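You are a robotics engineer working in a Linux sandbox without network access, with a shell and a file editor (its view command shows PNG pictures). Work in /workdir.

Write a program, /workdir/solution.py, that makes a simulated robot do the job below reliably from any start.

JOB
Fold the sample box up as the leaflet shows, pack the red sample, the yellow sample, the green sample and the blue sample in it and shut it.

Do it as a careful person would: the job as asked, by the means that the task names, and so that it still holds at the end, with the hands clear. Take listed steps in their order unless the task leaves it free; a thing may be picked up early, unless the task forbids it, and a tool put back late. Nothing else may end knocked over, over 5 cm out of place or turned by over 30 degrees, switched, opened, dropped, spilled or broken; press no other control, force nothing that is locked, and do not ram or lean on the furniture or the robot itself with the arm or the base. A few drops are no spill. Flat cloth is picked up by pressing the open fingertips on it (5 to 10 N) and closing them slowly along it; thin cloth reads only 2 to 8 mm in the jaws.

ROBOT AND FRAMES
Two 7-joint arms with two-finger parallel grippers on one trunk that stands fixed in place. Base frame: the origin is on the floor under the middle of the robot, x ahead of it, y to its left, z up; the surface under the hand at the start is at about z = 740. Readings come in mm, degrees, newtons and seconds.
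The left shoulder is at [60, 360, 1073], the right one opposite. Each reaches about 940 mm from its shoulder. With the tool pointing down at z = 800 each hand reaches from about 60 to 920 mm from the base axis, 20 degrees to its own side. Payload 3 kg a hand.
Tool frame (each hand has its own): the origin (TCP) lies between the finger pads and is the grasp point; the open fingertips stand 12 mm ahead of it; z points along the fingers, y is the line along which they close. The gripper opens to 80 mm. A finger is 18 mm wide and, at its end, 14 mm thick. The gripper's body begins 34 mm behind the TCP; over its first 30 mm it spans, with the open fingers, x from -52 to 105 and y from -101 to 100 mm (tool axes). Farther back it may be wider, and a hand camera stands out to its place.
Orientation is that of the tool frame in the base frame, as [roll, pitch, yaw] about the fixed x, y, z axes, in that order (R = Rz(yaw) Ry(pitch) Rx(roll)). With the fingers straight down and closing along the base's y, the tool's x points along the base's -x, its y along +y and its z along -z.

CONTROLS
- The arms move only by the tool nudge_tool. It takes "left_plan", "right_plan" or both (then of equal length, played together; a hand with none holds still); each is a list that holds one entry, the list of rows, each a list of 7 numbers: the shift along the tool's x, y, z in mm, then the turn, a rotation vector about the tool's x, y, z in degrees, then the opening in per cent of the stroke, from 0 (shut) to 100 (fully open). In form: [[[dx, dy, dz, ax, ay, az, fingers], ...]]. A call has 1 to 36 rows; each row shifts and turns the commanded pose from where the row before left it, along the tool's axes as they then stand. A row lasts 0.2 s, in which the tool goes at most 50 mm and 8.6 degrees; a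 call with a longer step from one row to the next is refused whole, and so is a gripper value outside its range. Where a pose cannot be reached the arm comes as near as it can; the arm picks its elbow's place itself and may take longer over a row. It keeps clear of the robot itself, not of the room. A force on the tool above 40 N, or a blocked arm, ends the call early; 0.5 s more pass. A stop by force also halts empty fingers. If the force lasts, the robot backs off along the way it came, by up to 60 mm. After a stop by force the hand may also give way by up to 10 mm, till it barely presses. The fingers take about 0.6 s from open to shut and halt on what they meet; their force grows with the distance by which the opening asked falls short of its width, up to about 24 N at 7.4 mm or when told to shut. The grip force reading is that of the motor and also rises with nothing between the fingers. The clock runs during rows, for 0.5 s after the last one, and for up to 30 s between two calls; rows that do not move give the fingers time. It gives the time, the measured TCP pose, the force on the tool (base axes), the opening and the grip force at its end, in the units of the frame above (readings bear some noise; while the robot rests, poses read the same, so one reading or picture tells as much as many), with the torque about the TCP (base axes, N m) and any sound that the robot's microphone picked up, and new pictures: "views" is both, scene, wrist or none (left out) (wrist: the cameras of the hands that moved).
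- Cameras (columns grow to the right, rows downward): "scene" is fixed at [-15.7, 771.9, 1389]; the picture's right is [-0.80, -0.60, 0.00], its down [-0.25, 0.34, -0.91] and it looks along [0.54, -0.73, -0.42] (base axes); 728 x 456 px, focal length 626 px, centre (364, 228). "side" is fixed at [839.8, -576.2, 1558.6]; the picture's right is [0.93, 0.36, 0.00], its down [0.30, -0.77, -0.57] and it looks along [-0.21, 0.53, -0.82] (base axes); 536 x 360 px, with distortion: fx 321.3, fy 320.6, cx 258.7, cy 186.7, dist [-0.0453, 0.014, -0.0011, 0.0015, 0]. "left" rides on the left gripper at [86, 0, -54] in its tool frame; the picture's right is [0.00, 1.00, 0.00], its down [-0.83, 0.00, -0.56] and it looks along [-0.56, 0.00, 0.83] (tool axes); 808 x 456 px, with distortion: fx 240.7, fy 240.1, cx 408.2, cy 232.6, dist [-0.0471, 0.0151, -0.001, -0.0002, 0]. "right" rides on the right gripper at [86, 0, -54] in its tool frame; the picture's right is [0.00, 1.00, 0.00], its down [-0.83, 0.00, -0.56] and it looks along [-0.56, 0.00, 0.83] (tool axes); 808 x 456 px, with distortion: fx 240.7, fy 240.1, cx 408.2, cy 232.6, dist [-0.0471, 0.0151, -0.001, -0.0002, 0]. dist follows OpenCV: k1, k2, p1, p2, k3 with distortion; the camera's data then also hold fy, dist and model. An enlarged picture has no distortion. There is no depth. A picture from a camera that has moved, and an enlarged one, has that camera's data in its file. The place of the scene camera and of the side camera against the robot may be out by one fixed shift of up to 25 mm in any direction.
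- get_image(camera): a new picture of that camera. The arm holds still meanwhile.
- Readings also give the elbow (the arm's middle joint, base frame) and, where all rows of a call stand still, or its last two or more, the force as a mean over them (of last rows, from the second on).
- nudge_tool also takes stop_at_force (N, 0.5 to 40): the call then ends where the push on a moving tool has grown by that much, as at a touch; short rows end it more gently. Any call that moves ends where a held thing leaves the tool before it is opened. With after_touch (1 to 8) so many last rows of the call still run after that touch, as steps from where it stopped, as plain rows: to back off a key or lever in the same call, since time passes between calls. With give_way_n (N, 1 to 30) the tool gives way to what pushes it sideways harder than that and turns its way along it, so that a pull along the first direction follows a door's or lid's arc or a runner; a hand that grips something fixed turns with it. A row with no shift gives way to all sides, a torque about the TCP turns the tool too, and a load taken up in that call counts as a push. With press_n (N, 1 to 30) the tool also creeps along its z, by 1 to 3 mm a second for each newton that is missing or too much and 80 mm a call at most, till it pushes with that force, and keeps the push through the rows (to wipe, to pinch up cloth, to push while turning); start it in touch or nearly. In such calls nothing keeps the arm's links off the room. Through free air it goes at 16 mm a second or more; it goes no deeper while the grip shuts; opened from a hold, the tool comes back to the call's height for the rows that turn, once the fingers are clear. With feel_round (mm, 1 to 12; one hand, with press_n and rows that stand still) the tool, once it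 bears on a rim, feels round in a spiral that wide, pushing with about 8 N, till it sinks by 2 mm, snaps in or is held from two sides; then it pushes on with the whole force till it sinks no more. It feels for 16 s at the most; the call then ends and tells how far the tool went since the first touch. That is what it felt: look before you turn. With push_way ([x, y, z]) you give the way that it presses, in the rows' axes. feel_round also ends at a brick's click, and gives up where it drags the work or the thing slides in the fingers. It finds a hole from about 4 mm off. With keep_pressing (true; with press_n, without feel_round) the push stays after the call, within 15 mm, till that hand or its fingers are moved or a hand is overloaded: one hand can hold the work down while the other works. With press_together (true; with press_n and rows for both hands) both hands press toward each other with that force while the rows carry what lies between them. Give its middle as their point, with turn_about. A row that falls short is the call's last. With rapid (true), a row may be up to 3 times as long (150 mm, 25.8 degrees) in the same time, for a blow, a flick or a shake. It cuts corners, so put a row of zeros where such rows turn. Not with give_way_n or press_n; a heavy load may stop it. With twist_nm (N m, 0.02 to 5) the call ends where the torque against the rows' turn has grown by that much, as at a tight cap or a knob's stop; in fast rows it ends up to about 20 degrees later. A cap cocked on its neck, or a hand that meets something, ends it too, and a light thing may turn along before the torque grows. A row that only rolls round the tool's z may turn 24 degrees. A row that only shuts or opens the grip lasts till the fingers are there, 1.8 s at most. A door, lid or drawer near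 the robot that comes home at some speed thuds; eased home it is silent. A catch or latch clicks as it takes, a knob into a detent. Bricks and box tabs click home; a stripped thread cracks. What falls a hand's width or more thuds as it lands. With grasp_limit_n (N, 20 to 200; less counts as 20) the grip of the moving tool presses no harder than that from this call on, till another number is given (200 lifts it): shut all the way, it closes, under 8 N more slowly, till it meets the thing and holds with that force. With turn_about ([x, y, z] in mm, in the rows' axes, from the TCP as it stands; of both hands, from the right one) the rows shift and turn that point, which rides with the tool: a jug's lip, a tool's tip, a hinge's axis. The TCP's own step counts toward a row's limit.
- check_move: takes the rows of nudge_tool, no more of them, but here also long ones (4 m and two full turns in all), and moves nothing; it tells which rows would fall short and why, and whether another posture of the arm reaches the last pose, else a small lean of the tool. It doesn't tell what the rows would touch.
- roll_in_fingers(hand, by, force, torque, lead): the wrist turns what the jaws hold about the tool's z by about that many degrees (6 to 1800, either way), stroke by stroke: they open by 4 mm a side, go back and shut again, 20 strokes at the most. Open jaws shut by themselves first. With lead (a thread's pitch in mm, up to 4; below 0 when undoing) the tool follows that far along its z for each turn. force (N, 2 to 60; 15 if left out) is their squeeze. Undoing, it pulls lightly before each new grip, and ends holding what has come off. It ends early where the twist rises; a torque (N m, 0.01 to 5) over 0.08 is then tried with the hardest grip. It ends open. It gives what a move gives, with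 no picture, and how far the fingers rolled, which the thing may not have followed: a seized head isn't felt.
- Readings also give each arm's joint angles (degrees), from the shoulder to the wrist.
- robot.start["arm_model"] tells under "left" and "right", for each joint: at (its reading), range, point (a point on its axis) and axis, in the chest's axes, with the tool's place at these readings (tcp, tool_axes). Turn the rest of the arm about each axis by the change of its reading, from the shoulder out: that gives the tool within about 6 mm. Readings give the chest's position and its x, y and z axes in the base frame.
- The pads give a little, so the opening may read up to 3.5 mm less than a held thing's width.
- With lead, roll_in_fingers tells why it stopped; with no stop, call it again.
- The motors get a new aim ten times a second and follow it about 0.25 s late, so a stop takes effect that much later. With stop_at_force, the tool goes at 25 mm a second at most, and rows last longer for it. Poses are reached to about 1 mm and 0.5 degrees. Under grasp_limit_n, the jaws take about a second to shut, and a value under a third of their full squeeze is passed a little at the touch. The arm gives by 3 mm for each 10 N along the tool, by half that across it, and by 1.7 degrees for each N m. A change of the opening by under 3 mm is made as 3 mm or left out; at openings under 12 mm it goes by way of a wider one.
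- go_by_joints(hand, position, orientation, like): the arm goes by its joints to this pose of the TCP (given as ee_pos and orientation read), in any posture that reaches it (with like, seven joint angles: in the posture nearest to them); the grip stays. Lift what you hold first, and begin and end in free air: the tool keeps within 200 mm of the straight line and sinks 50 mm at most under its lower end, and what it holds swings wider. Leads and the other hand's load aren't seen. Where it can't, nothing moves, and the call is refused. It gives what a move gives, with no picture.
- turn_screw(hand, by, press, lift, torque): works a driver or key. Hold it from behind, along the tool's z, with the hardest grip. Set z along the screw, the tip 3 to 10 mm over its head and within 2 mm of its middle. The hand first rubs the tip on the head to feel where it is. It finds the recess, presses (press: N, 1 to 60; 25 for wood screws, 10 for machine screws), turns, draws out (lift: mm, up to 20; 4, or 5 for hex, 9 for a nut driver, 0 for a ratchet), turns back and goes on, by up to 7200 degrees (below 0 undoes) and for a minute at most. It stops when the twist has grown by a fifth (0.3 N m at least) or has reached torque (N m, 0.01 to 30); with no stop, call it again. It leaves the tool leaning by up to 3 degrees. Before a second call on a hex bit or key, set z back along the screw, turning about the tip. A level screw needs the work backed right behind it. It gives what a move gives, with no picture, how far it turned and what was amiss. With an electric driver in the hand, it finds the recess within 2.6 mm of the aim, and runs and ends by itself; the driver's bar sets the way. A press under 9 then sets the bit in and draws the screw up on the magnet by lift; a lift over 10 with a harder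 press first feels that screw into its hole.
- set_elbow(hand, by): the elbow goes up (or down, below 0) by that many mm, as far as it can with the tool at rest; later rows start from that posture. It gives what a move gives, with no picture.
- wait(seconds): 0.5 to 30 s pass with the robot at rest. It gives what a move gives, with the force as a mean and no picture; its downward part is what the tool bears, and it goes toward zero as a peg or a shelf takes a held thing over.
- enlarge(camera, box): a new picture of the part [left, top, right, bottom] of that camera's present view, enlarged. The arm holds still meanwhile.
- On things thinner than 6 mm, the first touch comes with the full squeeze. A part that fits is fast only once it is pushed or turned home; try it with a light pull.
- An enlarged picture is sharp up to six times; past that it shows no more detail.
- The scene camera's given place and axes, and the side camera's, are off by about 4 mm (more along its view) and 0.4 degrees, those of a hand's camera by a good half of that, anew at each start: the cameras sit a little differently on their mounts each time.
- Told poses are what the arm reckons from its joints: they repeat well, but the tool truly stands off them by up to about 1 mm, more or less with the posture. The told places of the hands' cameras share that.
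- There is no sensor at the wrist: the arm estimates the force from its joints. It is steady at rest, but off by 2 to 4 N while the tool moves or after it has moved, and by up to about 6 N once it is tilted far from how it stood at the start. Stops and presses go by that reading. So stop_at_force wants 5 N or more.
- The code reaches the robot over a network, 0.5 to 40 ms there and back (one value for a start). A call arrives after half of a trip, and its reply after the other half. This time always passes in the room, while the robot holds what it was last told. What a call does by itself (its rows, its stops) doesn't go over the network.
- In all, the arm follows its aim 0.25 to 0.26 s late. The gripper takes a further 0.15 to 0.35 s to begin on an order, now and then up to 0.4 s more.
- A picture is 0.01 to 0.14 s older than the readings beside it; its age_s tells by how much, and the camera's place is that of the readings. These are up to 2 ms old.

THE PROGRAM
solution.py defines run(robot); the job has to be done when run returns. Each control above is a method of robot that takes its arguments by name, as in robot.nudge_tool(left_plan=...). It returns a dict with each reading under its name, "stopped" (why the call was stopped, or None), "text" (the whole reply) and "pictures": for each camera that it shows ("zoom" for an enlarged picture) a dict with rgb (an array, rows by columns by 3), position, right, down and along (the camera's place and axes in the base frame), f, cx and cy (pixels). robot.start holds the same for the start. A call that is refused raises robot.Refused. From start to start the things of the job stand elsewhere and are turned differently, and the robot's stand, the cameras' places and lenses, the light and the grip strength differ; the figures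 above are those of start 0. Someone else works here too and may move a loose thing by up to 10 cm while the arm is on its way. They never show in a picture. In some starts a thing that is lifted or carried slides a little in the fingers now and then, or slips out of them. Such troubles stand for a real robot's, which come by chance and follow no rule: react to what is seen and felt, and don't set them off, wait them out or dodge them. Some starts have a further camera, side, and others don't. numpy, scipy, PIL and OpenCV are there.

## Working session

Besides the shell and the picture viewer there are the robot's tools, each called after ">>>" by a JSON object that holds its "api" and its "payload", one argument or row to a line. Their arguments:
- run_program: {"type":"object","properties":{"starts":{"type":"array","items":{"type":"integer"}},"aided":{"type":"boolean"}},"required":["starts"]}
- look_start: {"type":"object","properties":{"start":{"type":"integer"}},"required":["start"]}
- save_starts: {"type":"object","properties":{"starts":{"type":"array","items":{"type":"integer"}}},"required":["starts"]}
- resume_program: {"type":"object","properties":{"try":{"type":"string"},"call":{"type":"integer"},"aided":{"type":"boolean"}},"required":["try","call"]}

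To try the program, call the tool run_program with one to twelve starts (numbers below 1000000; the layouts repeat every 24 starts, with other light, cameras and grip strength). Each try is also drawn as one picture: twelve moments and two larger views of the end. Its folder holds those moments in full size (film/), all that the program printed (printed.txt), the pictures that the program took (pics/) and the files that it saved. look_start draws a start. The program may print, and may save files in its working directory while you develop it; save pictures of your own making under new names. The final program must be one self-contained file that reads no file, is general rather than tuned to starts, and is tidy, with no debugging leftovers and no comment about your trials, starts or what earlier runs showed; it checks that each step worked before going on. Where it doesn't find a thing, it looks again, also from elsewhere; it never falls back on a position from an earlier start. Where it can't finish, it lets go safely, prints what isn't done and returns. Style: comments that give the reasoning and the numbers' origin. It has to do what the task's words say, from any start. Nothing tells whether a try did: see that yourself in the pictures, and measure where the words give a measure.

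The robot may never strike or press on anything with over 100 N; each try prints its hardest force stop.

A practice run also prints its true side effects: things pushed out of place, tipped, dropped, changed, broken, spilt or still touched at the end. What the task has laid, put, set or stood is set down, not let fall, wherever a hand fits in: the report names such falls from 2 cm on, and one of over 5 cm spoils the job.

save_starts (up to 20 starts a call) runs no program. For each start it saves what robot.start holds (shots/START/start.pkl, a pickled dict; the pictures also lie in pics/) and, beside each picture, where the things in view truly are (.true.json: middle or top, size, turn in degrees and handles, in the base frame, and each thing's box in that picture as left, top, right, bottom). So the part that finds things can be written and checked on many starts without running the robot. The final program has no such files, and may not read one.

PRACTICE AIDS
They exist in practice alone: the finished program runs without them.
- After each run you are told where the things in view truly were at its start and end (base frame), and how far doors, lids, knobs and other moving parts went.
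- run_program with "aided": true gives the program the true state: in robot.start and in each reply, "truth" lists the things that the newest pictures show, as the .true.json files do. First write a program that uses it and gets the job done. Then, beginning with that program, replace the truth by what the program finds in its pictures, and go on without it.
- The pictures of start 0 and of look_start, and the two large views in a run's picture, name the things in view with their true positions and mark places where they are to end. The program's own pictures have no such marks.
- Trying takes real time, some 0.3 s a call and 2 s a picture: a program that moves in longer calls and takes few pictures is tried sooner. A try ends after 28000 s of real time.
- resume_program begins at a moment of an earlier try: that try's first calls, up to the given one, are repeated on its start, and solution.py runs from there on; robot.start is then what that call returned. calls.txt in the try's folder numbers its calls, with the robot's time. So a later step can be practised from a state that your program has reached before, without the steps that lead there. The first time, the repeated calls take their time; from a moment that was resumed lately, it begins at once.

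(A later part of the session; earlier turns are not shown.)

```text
truly, at the start (base frame, mm): sample box middle [703.0, -107.0, 741.0], turned 174.0 degrees; red sample middle [743.0, 130.0, 755.0], turned -42.0 degrees; sample box inside top [703.0, -109.0, 743.0], turned 174.0 degrees; yellow sample middle [667.0, 237.0, 755.0], turned -164.0 degrees; green sample middle [567.0, 121.0, 755.0], turned 150.0 degrees; blue sample middle [820.0, 128.0, 755.0], turned 91.0 degrees; leaflet middle [737.0, 510.0, 873.0], turned -90.0 degrees; sample box right back ear middle [580.0, -189.0, 741.0], turned to 0.0 degrees (shut 90.0, open 0.0); piston needle middle [397.0, 360.0, 772.0], turned 90.0 degrees; piston needle middle [397.0, 410.0, 772.0], turned 90.0 degrees; piston needle middle [397.0, 310.0, 772.0], turned 90.0 degrees; sample box right side middle [590.0, -96.0, 741.0], turned to 0.0 degrees (shut 90.0, open 0.0); sample box right lid wing middle [581.0, -282.0, 741.0], turned to 0.0 degrees (shut 90.0, open 0.0); blue bonnet middle [413.0, 490.0, 770.0], turned 90.0 degrees; sample box back wall middle [694.0, -201.0, 741.0], turned to -0.0 degrees (shut 90.0, open 0.0); needle stand middle [373.0, 360.0, 757.0], turned -90.0 degrees
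truly, at the end (base frame, mm): sample box middle [598.0, -152.0, 741.0], turned -180.0 degrees; red sample middle [634.0, -175.0, 758.0], turned 1.0 degrees; sample box inside top [598.0, -153.0, 743.0], turned -180.0 degrees; yellow sample middle [637.0, -129.0, 758.0], turned 0.0 degrees; green sample middle [563.0, -196.0, 758.0], turned -179.0 degrees; blue sample middle [559.0, -133.0, 758.0], turned 0.0 degrees; sample box lid middle [598.0, -159.0, 784.0], turned to 94.8 degrees (shut 90.0, open 0.0); sample box back wall middle [599.0, -224.0, 764.0], turned to 87.4 degrees (shut 90.0, open 0.0); sample box right back ear middle [533.0, -220.0, 764.0], turned to 89.4 degrees (shut 90.0, open 0.0); sample box right lid wing middle [513.0, -157.0, 767.0], turned to 95.0 degrees (shut 90.0, open 0.0); sample box wall top middle [598.0, -83.0, 787.0], turned to 87.0 degrees (shut 90.0, open 0.0); sample box left back ear middle [665.0, -219.0, 764.0], turned to 89.5 degrees (shut 90.0, open 0.0); sample box right side middle [507.0, -152.0, 764.0], turned to 90.6 degrees (shut 90.0, open 0.0); sample box left lid wing middle [684.0, -156.0, 767.0], turned to 95.5 degrees (shut 90.0, open 0.0); sample box lid flap middle [598.0, -91.0, 763.0], turned to 84.9 degrees (shut 90.0, open 0.0); sample box inner wall middle [598.0, -87.0, 765.0], turned to 92.1 degrees (shut 90.0, open 0.0)
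truly, parts that move: sample box right back ear turns from 90 (shut) to 0 (open) degrees: 0 at the start, -66.8 to 165 on the way, 89.4 at the end; sample box right side turns from 90 (shut) to 0 (open) degrees: 0 at the start, -1.1 to 157.1 on the way, 90.6 at the end; sample box right lid wing turns from 90 (shut) to 0 (open) degrees: 0 at the start, 0 to 160 on the way, 95 at the end; sample box back wall turns from 90 (shut) to 0 (open) degrees: -0 at the start, -0.1 to 90.6 on the way, 87.4 at the end; sample box lid turns from 90 (shut) to 0 (open) degrees: -0 at the start, -1.5 to 94.8 on the way, 94.8 at the end; sample box lid flap turns from 90 (shut) to 0 (open) degrees: 0 at the start, 0 to 126 on the way, 84.9 at the end; sample box right front ear turns from 90 (shut) to 0 (open) degrees: -0 at the start, -66.9 to 150.1 on the way, 89.6 at the end; sample box inner wall turns from 90 (shut) to 0 (open) degrees: 0 at the start, -0.6 to 108.1 on the way, 92.1 at the end
The box is folded, packed and shut.

start 178: the program ran to its end; ended at 1397 s after 673 calls; force stops 0; side effects: none; picture: runs/099_start178/film.png
truly, at the start (base frame, mm): sample box middle [651.0, -215.0, 741.0], turned 176.0 degrees; red sample middle [590.0, 57.0, 755.0], turned -100.0 degrees; sample box inside top [651.0, -216.0, 743.0], turned 176.0 degrees; yellow sample middle [539.0, -41.0, 755.0], turned -81.0 degrees; green sample middle [696.0, 89.0, 755.0], turned 166.0 degrees; blue sample middle [703.0, 21.0, 755.0], turned -24.0 degrees; sample box right back ear middle [532.0, -301.0, 741.0], turned to 0.0 degrees (shut 90.0, open 0.0); sample box right side middle [538.0, -207.0, 741.0], turned to 0.0 degrees (shut 90.0, open 0.0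); leaflet middle [737.0, 360.0, 873.0], turned -90.0 degrees; sample box right lid wing middle [536.0, -394.0, 741.0], turned to 0.0 degrees (shut 90.0, open 0.0); sample box right front ear middle [544.0, -111.0, 741.0], turned to -0.0 degrees (shut 90.0, open 0.0); sample box back wall middle [645.0, -309.0, 741.0], turned to -0.0 degrees (shut 90.0, open 0.0); sample box lid middle [640.0, -398.0, 741.0], turned to -0.0 degrees (shut 90.0, open 0.0); sample box front wall middle [658.0, -121.0, 741.0], turned to -0.0 degrees (shut 90.0, open 0.0); piston needle middle [397.0, 260.0, 772.0], turned 90.0 degrees; piston needle middle [397.0, 210.0, 772.0], turned 90.0 degrees
truly, at the end (base frame, mm): sample box middle [599.0, -201.0, 741.0], turned -180.0 degrees; red sample middle [638.0, -223.0, 758.0], turned 180.0 degrees; sample box inside top [599.0, -202.0, 743.0], turned -180.0 degrees; yellow sample middle [638.0, -177.0, 758.0], turned -180.0 degrees; green sample middle [559.0, -232.0, 758.0], turned 177.0 degrees; blue sample middle [561.0, -181.0, 758.0], turned 1.0 degrees; sample box lid middle [599.0, -208.0, 784.0], turned to 94.5 degrees (shut 90.0, open 0.0); sample box back wall middle [600.0, -273.0, 764.0], turned to 87.4 degrees (shut 90.0, open 0.0); sample box right back ear middle [534.0, -270.0, 764.0], turned to 89.5 degrees (shut 90.0, open 0.0); sample box right lid wing middle [514.0, -206.0, 767.0], turned to 95.1 degrees (shut 90.0, open 0.0); sample box wall top middle [599.0, -132.0, 787.0], turned to 85.9 degrees (shut 90.0, open 0.0); sample box left back ear middle [666.0, -268.0, 764.0], turned to 89.6 degrees (shut 90.0, open 0.0); sample box right side middle [508.0, -201.0, 764.0], turned to 90.5 degrees (shut 90.0,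 open 0.0); sample box left lid wing middle [685.0, -205.0, 767.0], turned to 94.4 degrees (shut 90.0, open 0.0); sample box lid flap middle [599.0, -140.0, 764.0], turned to 85.1 degrees (shut 90.0, open 0.0); sample box inner wall middle [599.0, -136.0, 765.0], turned to 93.1 degrees (shut 90.0, open 0.0)
truly, parts that move: sample box right back ear turns from 90 (shut) to 0 (open) degrees: 0 at the start, -63 to 165.5 on the way, 89.5 at the end; sample box right side turns from 90 (shut) to 0 (open) degrees: 0 at the start, -0.1 to 155.9 on the way, 90.5 at the end; sample box right lid wing turns from 90 (shut) to 0 (open) degrees: 0 at the start, 0 to 160 on the way, 95.1 at the end; sample box right front ear turns from 90 (shut) to 0 (open) degrees: -0 at the start, -63 to 150.3 on the way, 89.6 at the end; sample box back wall turns from 90 (shut) to 0 (open) degrees: -0 at the start, -0.1 to 90.6 on the way, 87.4 at the end; sample box lid turns from 90 (shut) to 0 (open) degrees: -0 at the start, -2.2 to 94.5 on the way, 94.5 at the end; sample box front wall turns from 90 (shut) to 0 (open) degrees: -0 at the start, -0.1 to 90.7 on the way, 89.4 at the end; sample box left back ear turns from 90 (shut) to 0 (open) degrees: 0 at the start, -33.1 to 170 on the way, 89.6 at the end
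moving the green sample: stopped in row 15 (right hand): the held thing left the tool; the commanded pose is now the measured one
The box is folded, packed and shut.

start 179: the program ran to its end; ended at 1555 s after 731 calls; force stops 0; side effects: none; picture: runs/099_start179/film.png
truly, at the start (base frame, mm): sample box middle [699.0, -31.0, 741.0], turned 165.0 degrees; red sample middle [600.0, 188.0, 755.0], turned -114.0 degrees; sample box inside top [698.0, -33.0, 743.0], turned 165.0 degrees; yellow sample middle [681.0, 185.0, 755.0], turned -86.0 degrees; green sample middle [916.0, 159.0, 755.0], turned 11.0 degrees; blue sample middle [762.0, 209.0, 755.0], turned -173.0 degrees; piston needle middle [447.0, 360.0, 772.0], turned 90.0 degrees; piston needle middle [447.0, 410.0, 772.0], turned 90.0 degrees; piston needle middle [447.0, 310.0, 772.0], turned 90.0 degrees; blue bonnet middle [463.0, 490.0, 770.0], turned 90.0 degrees; valve spring middle [399.0, 360.0, 760.0], turned 90.0 degrees; valve spring middle [399.0, 410.0, 760.0], turned 90.0 degrees; needle stand middle [423.0, 360.0, 757.0], turned -90.0 degrees; valve spring middle [399.0, 310.0, 760.0], turned 90.0 degrees; valve seat middle [383.0, 485.0, 752.0], turned 90.0 degrees; sample box right back ear middle [565.0, -94.0, 741.0], turned to 0.0 degrees (shut 90.0, open 0.0)
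truly, at the end (base frame, mm): sample box middle [623.0, -153.0, 741.0], turned -180.0 degrees; red sample middle [660.0, -175.0, 758.0], turned -180.0 degrees; sample box inside top [623.0, -154.0, 743.0], turned -180.0 degrees; yellow sample middle [658.0, -130.0, 758.0], turned -180.0 degrees; green sample middle [585.0, -176.0, 758.0], turned 179.0 degrees; blue sample middle [582.0, -131.0, 758.0], turned -180.0 degrees; sample box lid middle [623.0, -160.0, 785.0], turned to 93.9 degrees (shut 90.0, open 0.0); sample box back wall middle [623.0, -225.0, 764.0], turned to 87.4 degrees (shut 90.0, open 0.0); sample box right back ear middle [557.0, -221.0, 764.0], turned to 90.4 degrees (shut 90.0, open 0.0); sample box right lid wing middle [537.0, -158.0, 768.0], turned to 94.3 degrees (shut 90.0, open 0.0); sample box wall top middle [623.0, -84.0, 787.0], turned to 85.4 degrees (shut 90.0, open 0.0); sample box right side middle [531.0, -153.0, 764.0], turned to 89.7 degrees (shut 90.0, open 0.0); sample box left back ear middle [689.0, -221.0, 764.0], turned to 90.3 degrees (shut 90.0, open 0.0); sample box left lid wing middle [708.0, -157.0, 768.0], turned to 96.4 degrees (shut 90.0, open 0.0); sample box lid flap middle [623.0, -92.0, 765.0], turned to 85.7 degrees (shut 90.0, open 0.0); sample box inner wall middle [623.0, -88.0, 765.0], turned to 93.7 degrees (shut 90.0, open 0.0)
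truly, parts that move: sample box right back ear turns from 90 (shut) to 0 (open) degrees: 0 at the start, -31.2 to 169.7 on the way, 90.4 at the end; sample box lid flap turns from 90 (shut) to 0 (open) degrees: 0 at the start, 0 to 128.3 on the way, 85.7 at the end; sample box right front ear turns from 90 (shut) to 0 (open) degrees: -0 at the start, -31.2 to 155.2 on the way, 89.6 at the end; sample box right lid wing turns from 90 (shut) to 0 (open) degrees: 0 at the start, 0 to 158.8 on the way, 94.3 at the end; sample box lid turns from 90 (shut) to 0 (open) degrees: -0 at the start, -5.8 to 93.9 on the way, 93.9 at the end; sample box right side turns from 90 (shut) to 0 (open) degrees: 0 at the start, -0.1 to 147.4 on the way, 89.7 at the end; sample box inner wall turns from 90 (shut) to 0 (open) degrees: 0 at the start, 0 to 108.4 on the way, 93.7 at the end; sample box wall top turns from 90 (shut) to 0 (open) degrees: -0 at the start, -0.1 to 98.8 on the way, 85.4 at the end
The box is folded, packed and shut.
```

View /workdir/runs/099_start170/film.png

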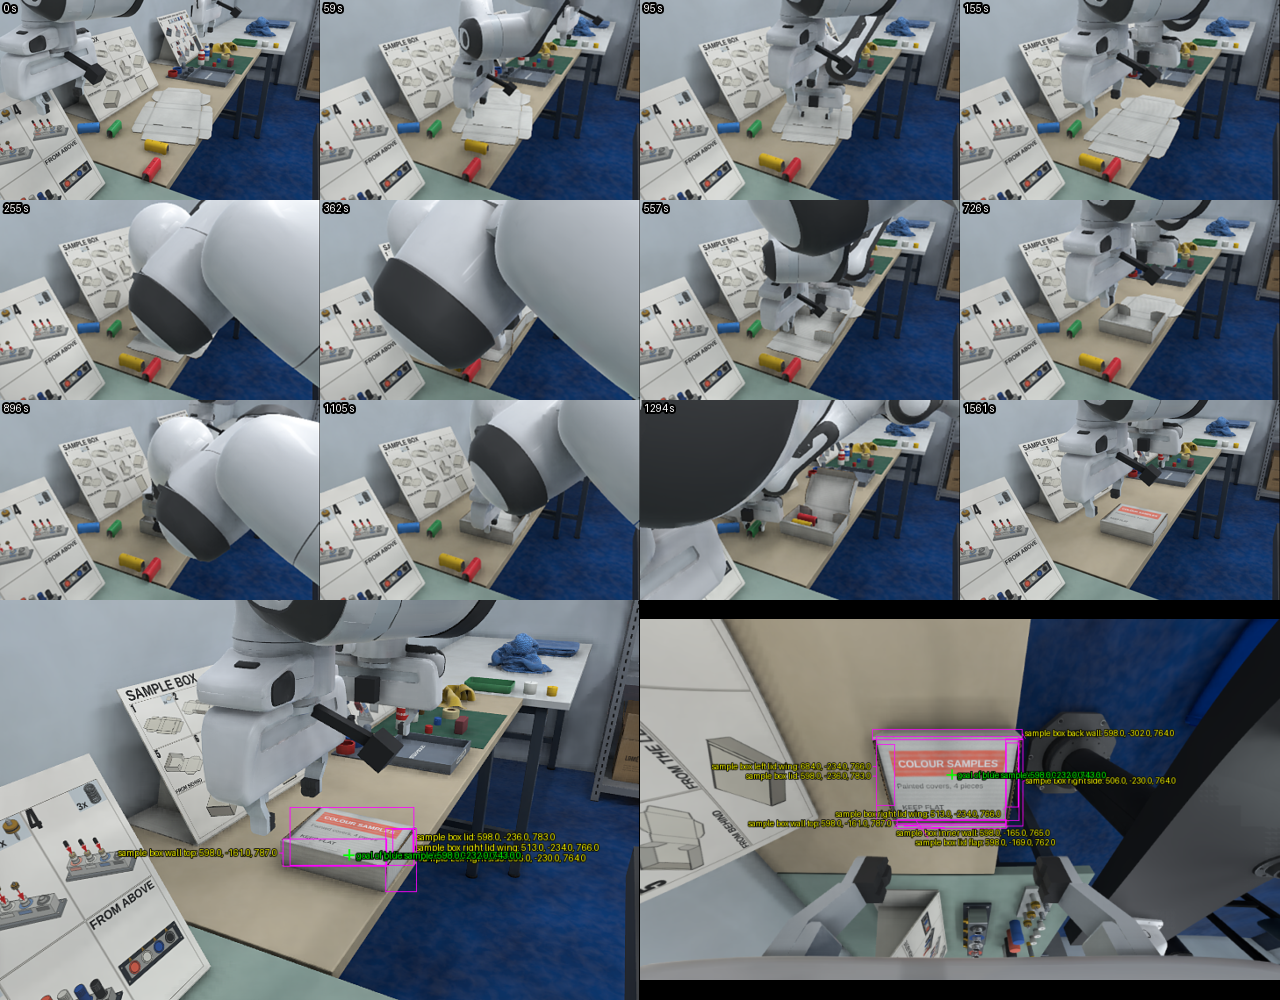

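View /workdir/runs/099_start178/film.png

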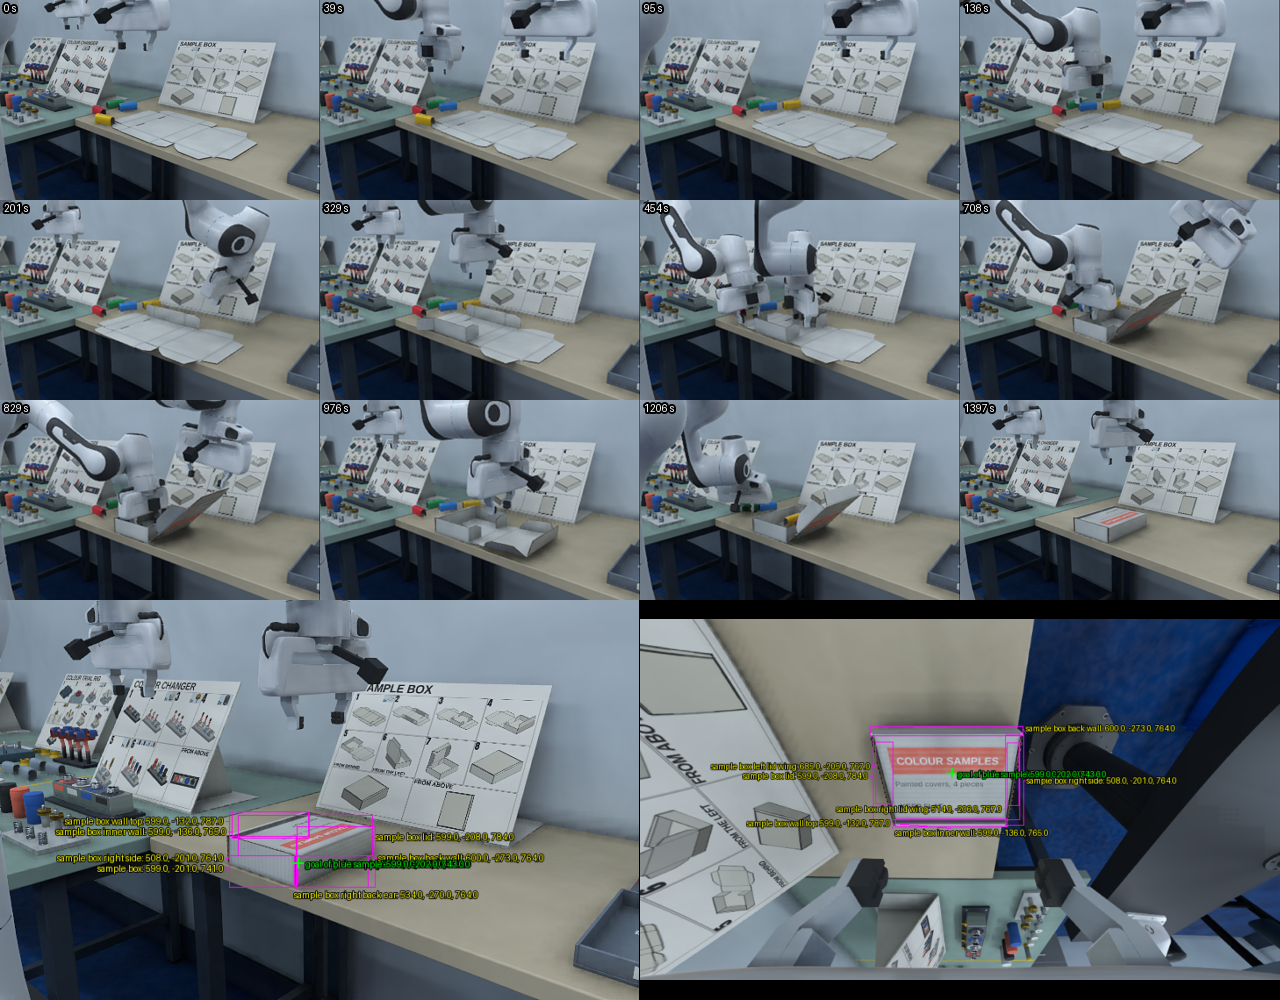

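```bash
cd /workdir; ls runs/099_start170 runs/099_start170/film; ls runs/099_start170/pics | wc -l; grep -n -i 'stopped\|limit' runs/099_start170/calls.txt | head; head -5 runs/099_start170/calls.txt
```

```text
runs/099_start170:
calls.txt
film
film.png
pics
printed.txt
solution.py

runs/099_start170/film:
00_0s.png
01_59s.png
02_95s.png
03_155s.png
04_255s.png
05_362s.png
06_557s.png
07_726s.png
08_896s.png
09_1105s.png
10_1294s.png
11_1561s.png
278
1 2.3 s nudge_tool
2 2.4 s get_image
3 2.4 s get_image
4 7.5 s nudge_tool
5 7.6 s get_image
```

>>> {"api": "run_program", "payload": {
  "starts": [180,181,182,183,184,185,186,187,188,189,190,191]
}}

```text
start 180: the program ran to its end; ended at 1531 s after 714 calls; force stops 0; side effects: none; picture: runs/100_start180/film.png
truly, at the start (base frame, mm): sample box middle [664.0, -276.0, 741.0], turned 178.0 degrees; red sample middle [569.0, -59.0, 755.0], turned 75.0 degrees; sample box inside top [664.0, -277.0, 743.0], turned 178.0 degrees; yellow sample middle [895.0, -137.0, 755.0], turned -149.0 degrees; green sample middle [636.0, -44.0, 755.0], turned -105.0 degrees; blue sample middle [739.0, -36.0, 755.0], turned 98.0 degrees; sample box right side middle [550.0, -272.0, 741.0], turned to 0.0 degrees (shut 90.0, open 0.0); sample box right back ear middle [547.0, -365.0, 741.0], turned to 0.0 degrees (shut 90.0, open 0.0); leaflet middle [737.0, 310.0, 873.0], turned -90.0 degrees; sample box back wall middle [661.0, -370.0, 741.0], turned to -0.0 degrees (shut 90.0, open 0.0); sample box right front ear middle [554.0, -175.0, 741.0], turned to -0.0 degrees (shut 90.0, open 0.0); sample box right lid wing middle [554.0, -458.0, 741.0], turned to 0.0 degrees (shut 90.0, open 0.0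); sample box lid middle [658.0, -459.0, 741.0], turned to 0.0 degrees (shut 90.0, open 0.0); piston needle middle [397.0, 160.0, 772.0], turned 90.0 degrees; sample box front wall middle [668.0, -181.0, 741.0], turned to -0.0 degrees (shut 90.0, open 0.0); piston needle middle [397.0, 210.0, 772.0], turned 90.0 degrees
truly, at the end (base frame, mm): sample box middle [601.0, -226.0, 741.0], turned 180.0 degrees; red sample middle [640.0, -262.0, 758.0], turned 2.0 degrees; sample box inside top [601.0, -228.0, 743.0], turned 180.0 degrees; yellow sample middle [638.0, -202.0, 758.0], turned -180.0 degrees; green sample middle [566.0, -247.0, 758.0], turned 0.0 degrees; blue sample middle [564.0, -203.0, 758.0], turned 179.0 degrees; sample box lid middle [601.0, -233.0, 785.0], turned to 93.7 degrees (shut 90.0, open 0.0); sample box back wall middle [601.0, -299.0, 764.0], turned to 87.4 degrees (shut 90.0, open 0.0); sample box right back ear middle [536.0, -294.0, 763.0], turned to 90.6 degrees (shut 90.0, open 0.0); sample box right lid wing middle [516.0, -231.0, 768.0], turned to 95.2 degrees (shut 90.0, open 0.0); sample box wall top middle [602.0, -158.0, 787.0], turned to 87.1 degrees (shut 90.0, open 0.0); sample box right side middle [510.0, -226.0, 764.0], turned to 91.1 degrees (shut 90.0, open 0.0); sample box left back ear middle [668.0, -295.0, 764.0], turned to 90.1 degrees (shut 90.0, open 0.0); sample box left lid wing middle [687.0, -231.0, 768.0], turned to 96.1 degrees (shut 90.0, open 0.0); sample box lid flap middle [602.0, -166.0, 766.0], turned to 85.9 degrees (shut 90.0, open 0.0); sample box inner wall middle [602.0, -162.0, 765.0], turned to 92.0 degrees (shut 90.0, open 0.0)
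truly, parts that move: sample box right side turns from 90 (shut) to 0 (open) degrees: 0 at the start, -0.1 to 152.7 on the way, 91.1 at the end; sample box right back ear turns from 90 (shut) to 0 (open) degrees: 0 at the start, -52.2 to 166.9 on the way, 90.6 at the end; sample box back wall turns from 90 (shut) to 0 (open) degrees: -0 at the start, -0.1 to 90.6 on the way, 87.4 at the end; sample box right front ear turns from 90 (shut) to 0 (open) degrees: -0 at the start, -52.2 to 151.6 on the way, 89.6 at the end; sample box right lid wing turns from 90 (shut) to 0 (open) degrees: 0 at the start, 0 to 160.4 on the way, 95.2 at the end; sample box lid turns from 90 (shut) to 0 (open) degrees: 0 at the start, -3.9 to 93.7 on the way, 93.7 at the end; sample box front wall turns from 90 (shut) to 0 (open) degrees: -0 at the start, -0 to 91 on the way, 89.4 at the end; sample box left back ear turns from 90 (shut) to 0 (open) degrees: 0 at the start, -40.9 to 167.8 on the way, 90.1 at the end
The box is folded, packed and shut.

start 181: the program ran to its end; ended at 1468 s after 715 calls; force stops 0; side effects: none; picture: runs/100_start181/film.png
truly, at the start (base frame, mm): sample box middle [686.0, -272.0, 741.0], turned 169.0 degrees; red sample middle [631.0, -23.0, 755.0], turned -105.0 degrees; sample box inside top [686.0, -274.0, 743.0], turned 169.0 degrees; yellow sample middle [768.0, -55.0, 755.0], turned 66.0 degrees; green sample middle [836.0, -105.0, 755.0], turned 109.0 degrees; blue sample middle [709.0, 37.0, 755.0], turned -125.0 degrees; sample box right back ear middle [557.0, -342.0, 741.0], turned to 0.0 degrees (shut 90.0, open 0.0); sample box right lid wing middle [549.0, -435.0, 741.0], turned to 0.0 degrees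 (shut 90.0, open 0.0); paint strainer middle [383.0, 460.0, 766.0], turned 90.0 degrees; sample box back wall middle [668.0, -364.0, 741.0], turned to -0.0 degrees (shut 90.0, open 0.0); sample box lid middle [651.0, -452.0, 741.0], turned to -0.0 degrees (shut 90.0, open 0.0); sample box right side middle [574.0, -250.0, 741.0], turned to 0.0 degrees (shut 90.0, open 0.0); sample box lid flap middle [635.0, -535.0, 741.0], turned to 0.0 degrees (shut 90.0, open 0.0); sample box left lid wing middle [753.0, -474.0, 741.0], turned to 0.0 degrees (shut 90.0, open 0.0); sample box left back ear middle [780.0, -385.0, 741.0], turned to 0.0 degrees (shut 90.0, open 0.0); sample box right front ear middle [592.0, -155.0, 741.0], turned to -0.0 degrees (shut 90.0, open 0.0)
truly, at the end (base frame, mm): sample box middle [621.0, -228.0, 741.0], turned 180.0 degrees; red sample middle [657.0, -251.0, 758.0], turned 179.0 degrees; sample box inside top [621.0, -230.0, 743.0], turned 180.0 degrees; yellow sample middle [656.0, -207.0, 758.0], turned 179.0 degrees; green sample middle [583.0, -253.0, 758.0], turned -180.0 degrees; blue sample middle [584.0, -207.0, 758.0], turned 180.0 degrees; sample box lid middle [621.0, -235.0, 784.0], turned to 94.6 degrees (shut 90.0, open 0.0); sample box back wall middle [621.0, -301.0, 764.0], turned to 87.4 degrees (shut 90.0, open 0.0); sample box right back ear middle [555.0, -296.0, 764.0], turned to 89.4 degrees (shut 90.0, open 0.0); sample box right lid wing middle [535.0, -233.0, 767.0], turned to 94.3 degrees (shut 90.0, open 0.0); sample box wall top middle [621.0, -160.0, 787.0], turned to 85.5 degrees (shut 90.0, open 0.0); sample box right side middle [529.0, -228.0, 764.0], turned to 89.6 degrees (shut 90.0, open 0.0);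 sample box left back ear middle [687.0, -297.0, 764.0], turned to 89.4 degrees (shut 90.0, open 0.0); piston needle middle [447.0, 110.0, 772.0], turned 90.0 degrees; sample box left lid wing middle [706.0, -233.0, 767.0], turned to 94.9 degrees (shut 90.0, open 0.0); sample box lid flap middle [621.0, -168.0, 764.0], turned to 85.0 degrees (shut 90.0, open 0.0)
truly, parts that move: sample box right back ear turns from 90 (shut) to 0 (open) degrees: 0 at the start, -41.5 to 166.3 on the way, 89.4 at the end; sample box right lid wing turns from 90 (shut) to 0 (open) degrees: 0 at the start, 0 to 158.8 on the way, 94.3 at the end; sample box back wall turns from 90 (shut) to 0 (open) degrees: -0 at the start, -0.6 to 90.6 on the way, 87.4 at the end; sample box lid turns from 90 (shut) to 0 (open) degrees: -0 at the start, -4.1 to 94.6 on the way, 94.6 at the end; sample box right side turns from 90 (shut) to 0 (open) degrees: 0 at the start, -1.2 to 149.9 on the way, 89.6 at the end; sample box lid flap turns from 90 (shut) to 0 (open) degrees: 0 at the start, 0 to 127.6 on the way, 85 at the end; sample box left lid wing turns from 90 (shut) to 0 (open) degrees: 0 at the start, 0 to 159.9 on the way, 94.9 at the end; sample box left back ear turns from 90 (shut) to 0 (open) degrees: 0 at the start, -47.4 to 166.2 on the way, 89.4 at the end
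The box is folded, packed and shut.

start 182: the program ran to its end; ended at 1508 s after 697 calls; force stops 0; side effects: none; picture: runs/100_start182/film.png
truly, at the start (base frame, mm): sample box middle [630.0, -238.0, 741.0], turned 172.0 degrees; red sample middle [576.0, 124.0, 755.0], turned 50.0 degrees; sample box inside top [630.0, -240.0, 743.0], turned 172.0 degrees; yellow sample middle [766.0, -29.0, 755.0], turned -177.0 degrees; green sample middle [759.0, 37.0, 755.0], turned 41.0 degrees; blue sample middle [662.0, 53.0, 755.0], turned -59.0 degrees; sample box back wall middle [617.0, -331.0, 741.0], turned to -0.0 degrees (shut 90.0, open 0.0); sample box right side middle [517.0, -222.0, 741.0], turned to 0.0 degrees (shut 90.0, open 0.0); sample box right back ear middle [504.0, -314.0, 741.0], turned to 0.0 degrees (shut 90.0, open 0.0); piston needle middle [397.0, 210.0, 772.0], turned 90.0 degrees; sample box front wall middle [644.0, -145.0, 741.0], turned to -0.0 degrees (shut 90.0, open 0.0); piston needle middle [397.0, 260.0, 772.0], turned 90.0 degrees; sample box lid middle [604.0, -419.0, 741.0], turned to -0.0 degrees (shut 90.0, open 0.0); sample box right front ear middle [531.0, -126.0, 741.0], turned to -0.0 degrees (shut 90.0, open 0.0); sample box left side middle [743.0, -255.0, 741.0], turned to 0.0 degrees (shut 90.0, open 0.0); sample box right lid wing middle [501.0, -407.0, 741.0], turned to 0.0 degrees (shut 90.0, open 0.0)
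truly, at the end (base frame, mm): sample box middle [599.0, -184.0, 741.0], turned -180.0 degrees; red sample middle [641.0, -222.0, 758.0], turned 8.0 degrees; sample box inside top [599.0, -185.0, 743.0], turned -180.0 degrees; yellow sample middle [641.0, -165.0, 758.0], turned -180.0 degrees; green sample middle [564.0, -231.0, 758.0], turned 5.0 degrees; blue sample middle [558.0, -164.0, 758.0], turned 0.0 degrees; sample box lid middle [599.0, -191.0, 783.0], turned to 95.3 degrees (shut 90.0, open 0.0); sample box back wall middle [600.0, -256.0, 764.0], turned to 87.4 degrees (shut 90.0, open 0.0); sample box right back ear middle [534.0, -252.0, 764.0], turned to 89.6 degrees (shut 90.0, open 0.0); sample box right lid wing middle [514.0, -189.0, 766.0], turned to 95.4 degrees (shut 90.0, open 0.0); sample box wall top middle [599.0, -115.0, 787.0], turned to 85.8 degrees (shut 90.0, open 0.0); sample box right side middle [508.0, -184.0, 764.0], turned to 90.3 degrees (shut 90.0, open 0.0); sample box left back ear middle [666.0, -252.0, 764.0], turned to 89.6 degrees (shut 90.0, open 0.0); sample box left lid wing middle [685.0, -189.0, 766.0], turned to 95.7 degrees (shut 90.0, open 0.0); sample box inner wall middle [599.0, -119.0, 765.0], turned to 93.2 degrees (shut 90.0, open 0.0); sample box lid flap middle [599.0, -124.0, 762.0], turned to 84.3 degrees (shut 90.0, open 0.0)
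truly, parts that move: sample box back wall turns from 90 (shut) to 0 (open) degrees: -0 at the start, -0.1 to 90.6 on the way, 87.4 at the end; sample box right side turns from 90 (shut) to 0 (open) degrees: 0 at the start, -0.8 to 156.1 on the way, 90.3 at the end; sample box right back ear turns from 90 (shut) to 0 (open) degrees: 0 at the start, -63.6 to 164.7 on the way, 89.6 at the end; sample box front wall turns from 90 (shut) to 0 (open) degrees: -0 at the start, -0 to 90.6 on the way, 89.4 at the end; sample box lid turns from 90 (shut) to 0 (open) degrees: -0 at the start, -2.2 to 95.3 on the way, 95.3 at the end; sample box right front ear turns from 90 (shut) to 0 (open) degrees: -0 at the start, -63.7 to 153.6 on the way, 89.6 at the end; sample box left side turns from 90 (shut) to 0 (open) degrees: 0 at the start, 0 to 151.4 on the way, 89.8 at the end; sample box right lid wing turns from 90 (shut) to 0 (open) degrees: 0 at the start, 0 to 160.6 on the way, 95.4 at the end
raising a side: the finger has slipped off the card's edge
The box is folded, packed and shut.

start 183: the program ran to its end; ended at 1594 s after 740 calls; force stops 0; side effects: none; picture: runs/100_start183/film.png
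truly, at the start (base frame, mm): sample box middle [685.0, -258.0, 741.0], turned 170.0 degrees; red sample middle [594.0, -10.0, 755.0], turned 105.0 degrees; sample box inside top [685.0, -260.0, 743.0], turned 170.0 degrees; yellow sample middle [529.0, -41.0, 755.0], turned -74.0 degrees; green sample middle [714.0, 4.0, 755.0], turned 177.0 degrees; blue sample middle [812.0, 24.0, 755.0], turned -9.0 degrees; piston needle middle [397.0, 160.0, 772.0], turned 90.0 degrees; sample box right back ear middle [557.0, -331.0, 741.0], turned to 0.0 degrees (shut 90.0, open 0.0); piston needle middle [397.0, 210.0, 772.0], turned 90.0 degrees; sample box right side middle [573.0, -238.0, 741.0], turned to 0.0 degrees (shut 90.0, open 0.0); sample box right lid wing middle [551.0, -424.0, 741.0], turned to 0.0 degrees (shut 90.0, open 0.0); valve spring middle [349.0, 160.0, 760.0], turned 90.0 degrees; valve spring middle [349.0, 210.0, 760.0], turned 90.0 degrees; sample box back wall middle [669.0, -351.0, 741.0], turned to -0.0 degrees (shut 90.0, open 0.0); piston needle middle [397.0, 260.0, 772.0], turned 90.0 degrees; needle stand middle [373.0, 210.0, 757.0], turned -90.0 degrees
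truly, at the end (base frame, mm): sample box middle [600.0, -185.0, 741.0], turned -180.0 degrees; red sample middle [640.0, -210.0, 758.0], turned 1.0 degrees; sample box inside top [600.0, -186.0, 743.0], turned -180.0 degrees; yellow sample middle [641.0, -164.0, 758.0], turned -179.0 degrees; green sample middle [562.0, -211.0, 758.0], turned -180.0 degrees; blue sample middle [561.0, -165.0, 758.0], turned 0.0 degrees; sample box lid middle [600.0, -192.0, 785.0], turned to 94.0 degrees (shut 90.0, open 0.0); sample box back wall middle [601.0, -257.0, 764.0], turned to 87.3 degrees (shut 90.0, open 0.0); sample box right back ear middle [535.0, -253.0, 764.0], turned to 89.4 degrees (shut 90.0, open 0.0); sample box right lid wing middle [515.0, -190.0, 768.0], turned to 94.8 degrees (shut 90.0, open 0.0); sample box wall top middle [600.0, -116.0, 787.0], turned to 86.8 degrees (shut 90.0, open 0.0); sample box right side middle [509.0, -185.0, 764.0], turned to 90.7 degrees (shut 90.0, open 0.0); sample box left back ear middle [667.0, -253.0, 764.0], turned to 89.4 degrees (shut 90.0, open 0.0); sample box left lid wing middle [685.0, -189.0, 768.0], turned to 97.2 degrees (shut 90.0, open 0.0); sample box lid flap middle [600.0, -124.0, 765.0], turned to 85.6 degrees (shut 90.0, open 0.0); sample box inner wall middle [600.0, -120.0, 765.0], turned to 92.3 degrees (shut 90.0, open 0.0)
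truly, parts that move: sample box right back ear turns from 90 (shut) to 0 (open) degrees: 0 at the start, -59.9 to 165.5 on the way, 89.4 at the end; sample box right side turns from 90 (shut) to 0 (open) degrees: 0 at the start, -0.1 to 155 on the way, 90.7 at the end; sample box right lid wing turns from 90 (shut) to 0 (open) degrees: 0 at the start, 0 to 159.7 on the way, 94.8 at the end; sample box back wall turns from 90 (shut) to 0 (open) degrees: -0 at the start, -0.1 to 90.6 on the way, 87.3 at the end; sample box right front ear turns from 90 (shut) to 0 (open) degrees: -0 at the start, -59.9 to 154.6 on the way, 89.6 at the end; sample box lid turns from 90 (shut) to 0 (open) degrees: 0 at the start, -1.8 to 94 on the way, 94 at the end; sample box left back ear turns from 90 (shut) to 0 (open) degrees: 0 at the start, -59.5 to 167.3 on the way, 89.4 at the end; sample box left side turns from 90 (shut) to 0 (open) degrees: 0 at the start, 0 to 155 on the way, 90.6 at the end
The box is folded, packed and shut.

start 184: the program ran to its end; ended at 1532 s after 718 calls; force stops 0; side effects: none; picture: runs/100_start184/film.png
truly, at the start (base frame, mm): sample box middle [714.0, -124.0, 741.0], turned -179.0 degrees; red sample middle [554.0, 130.0, 755.0], turned -1.0 degrees; sample box inside top [714.0, -125.0, 743.0], turned -179.0 degrees; yellow sample middle [894.0, 59.0, 755.0], turned -73.0 degrees; green sample middle [542.0, 24.0, 755.0], turned 91.0 degrees; blue sample middle [835.0, 68.0, 755.0], turned 79.0 degrees; piston needle middle [397.0, 210.0, 772.0], turned 90.0 degrees; piston needle middle [397.0, 260.0, 772.0], turned 90.0 degrees; sample box right lid wing middle [615.0, -312.0, 741.0], turned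 to 0.0 degrees (shut 90.0, open 0.0); sample box right back ear middle [603.0, -220.0, 741.0], turned to 0.0 degrees (shut 90.0, open 0.0); piston needle middle [397.0, 310.0, 772.0], turned 90.0 degrees; valve spring middle [349.0, 210.0, 760.0], turned 90.0 degrees; sample box lid middle [719.0, -307.0, 741.0], turned to -0.0 degrees (shut 90.0, open 0.0); valve spring middle [349.0, 260.0, 760.0], turned 90.0 degrees; sample box back wall middle [717.0, -218.0, 741.0], turned to -0.0 degrees (shut 90.0, open 0.0); needle stand middle [373.0, 260.0, 757.0], turned -90.0 degrees
truly, at the end (base frame, mm): sample box middle [601.0, -164.0, 741.0], turned -180.0 degrees; red sample middle [641.0, -187.0, 758.0], turned 0.0 degrees; sample box inside top [601.0, -166.0, 743.0], turned -180.0 degrees; yellow sample middle [642.0, -141.0, 758.0], turned -180.0 degrees; green sample middle [566.0, -188.0, 758.0], turned 0.0 degrees; blue sample middle [567.0, -142.0, 758.0], turned -179.0 degrees; sample box lid middle [601.0, -171.0, 784.0], turned to 94.5 degrees (shut 90.0, open 0.0); sample box back wall middle [601.0, -237.0, 764.0], turned to 87.4 degrees (shut 90.0, open 0.0); sample box right back ear middle [535.0, -233.0, 764.0], turned to 89.8 degrees (shut 90.0, open 0.0); sample box right lid wing middle [515.0, -169.0, 767.0], turned to 94.8 degrees (shut 90.0, open 0.0); sample box wall top middle [600.0, -96.0, 787.0], turned to 85.5 degrees (shut 90.0, open 0.0); sample box left back ear middle [667.0, -232.0, 764.0], turned to 89.7 degrees (shut 90.0, open 0.0); sample box right side middle [509.0, -165.0, 764.0], turned to 90.1 degrees (shut 90.0, open 0.0); sample box left lid wing middle [686.0, -168.0, 767.0], turned to 95.6 degrees (shut 90.0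, open 0.0); sample box lid flap middle [600.0, -104.0, 764.0], turned to 85.1 degrees (shut 90.0, open 0.0); sample box inner wall middle [600.0, -99.0, 765.0], turned to 93.6 degrees (shut 90.0, open 0.0)
truly, parts that move: sample box right lid wing turns from 90 (shut) to 0 (open) degrees: 0 at the start, 0 to 159.7 on the way, 94.8 at the end; sample box right back ear turns from 90 (shut) to 0 (open) degrees: 0 at the start, -53 to 166.3 on the way, 89.8 at the end; sample box lid turns from 90 (shut) to 0 (open) degrees: -0 at the start, -3.8 to 94.5 on the way, 94.5 at the end; sample box back wall turns from 90 (shut) to 0 (open) degrees: -0 at the start, -0.1 to 90.6 on the way, 87.4 at the end; sample box right side turns from 90 (shut) to 0 (open) degrees: 0 at the start, -0.6 to 153 on the way, 90.1 at the end; sample box right front ear turns from 90 (shut) to 0 (open) degrees: -0 at the start, -53 to 152.1 on the way, 89.6 at the end; sample box lid flap turns from 90 (shut) to 0 (open) degrees: 0 at the start, 0 to 127.5 on the way, 85.1 at the end; sample box left back ear turns from 90 (shut) to 0 (open) degrees: 0 at the start, -39.8 to 168.9 on the way, 89.7 at the end
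The box is folded, packed and shut.

start 185: the program ran to its end; ended at 1516 s after 722 calls; force stops 0; side effects: none; picture: runs/100_start185/film.png
truly, at the start (base frame, mm): sample box middle [708.0, -108.0, 741.0], turned -179.0 degrees; red sample middle [612.0, 122.0, 755.0], turned 142.0 degrees; sample box inside top [708.0, -110.0, 743.0], turned -179.0 degrees; yellow sample middle [747.0, 193.0, 755.0], turned 75.0 degrees; green sample middle [734.0, 108.0, 755.0], turned -154.0 degrees; blue sample middle [834.0, 86.0, 755.0], turned 89.0 degrees; piston needle middle [447.0, 310.0, 772.0], turned 90.0 degrees; sample box right back ear middle [596.0, -203.0, 741.0], turned to 0.0 degrees (shut 90.0, open 0.0); sample box right lid wing middle [607.0, -296.0, 741.0], turned to 0.0 degrees (shut 90.0, open 0.0); sample box back wall middle [709.0, -202.0, 741.0], turned to -0.0 degrees (shut 90.0, open 0.0); piston needle middle [447.0, 360.0, 772.0], turned 90.0 degrees; valve spring middle [399.0, 310.0, 760.0], turned 90.0 degrees; sample box lid middle [711.0, -291.0, 741.0], turned to -0.0 degrees (shut 90.0, open 0.0); sample box right side middle [594.0, -110.0, 741.0], turned to 0.0 degrees (shut 90.0, open 0.0); valve spring middle [399.0, 360.0, 760.0], turned 90.0 degrees; needle stand middle [423.0, 360.0, 757.0], turned -90.0 degrees
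truly, at the end (base frame, mm): sample box middle [620.0, -149.0, 741.0], turned 180.0 degrees; red sample middle [655.0, -171.0, 758.0], turned 176.0 degrees; sample box inside top [620.0, -151.0, 743.0], turned 180.0 degrees; yellow sample middle [655.0, -126.0, 758.0], turned 0.0 degrees; green sample middle [579.0, -173.0, 758.0], turned 179.0 degrees; blue sample middle [579.0, -127.0, 758.0], turned 180.0 degrees; sample box lid middle [620.0, -156.0, 784.0], turned to 94.6 degrees (shut 90.0, open 0.0); sample box back wall middle [620.0, -222.0, 764.0], turned to 87.4 degrees (shut 90.0, open 0.0); sample box right back ear middle [554.0, -218.0, 764.0], turned to 89.4 degrees (shut 90.0, open 0.0); sample box right lid wing middle [534.0, -154.0, 767.0], turned to 94.5 degrees (shut 90.0, open 0.0); sample box wall top middle [620.0, -81.0, 787.0], turned to 85.8 degrees (shut 90.0, open 0.0); sample box left back ear middle [686.0, -218.0, 764.0], turned to 89.4 degrees (shut 90.0, open 0.0); sample box right side middle [529.0, -149.0, 764.0], turned to 90.3 degrees (shut 90.0, open 0.0); sample box left lid wing middle [705.0, -154.0, 767.0], turned to 95.3 degrees (shut 90.0, open 0.0); sample box lid flap middle [620.0, -89.0, 764.0], turned to 85.1 degrees (shut 90.0, open 0.0); sample box inner wall middle [620.0, -85.0, 765.0], turned to 93.3 degrees (shut 90.0, open 0.0)
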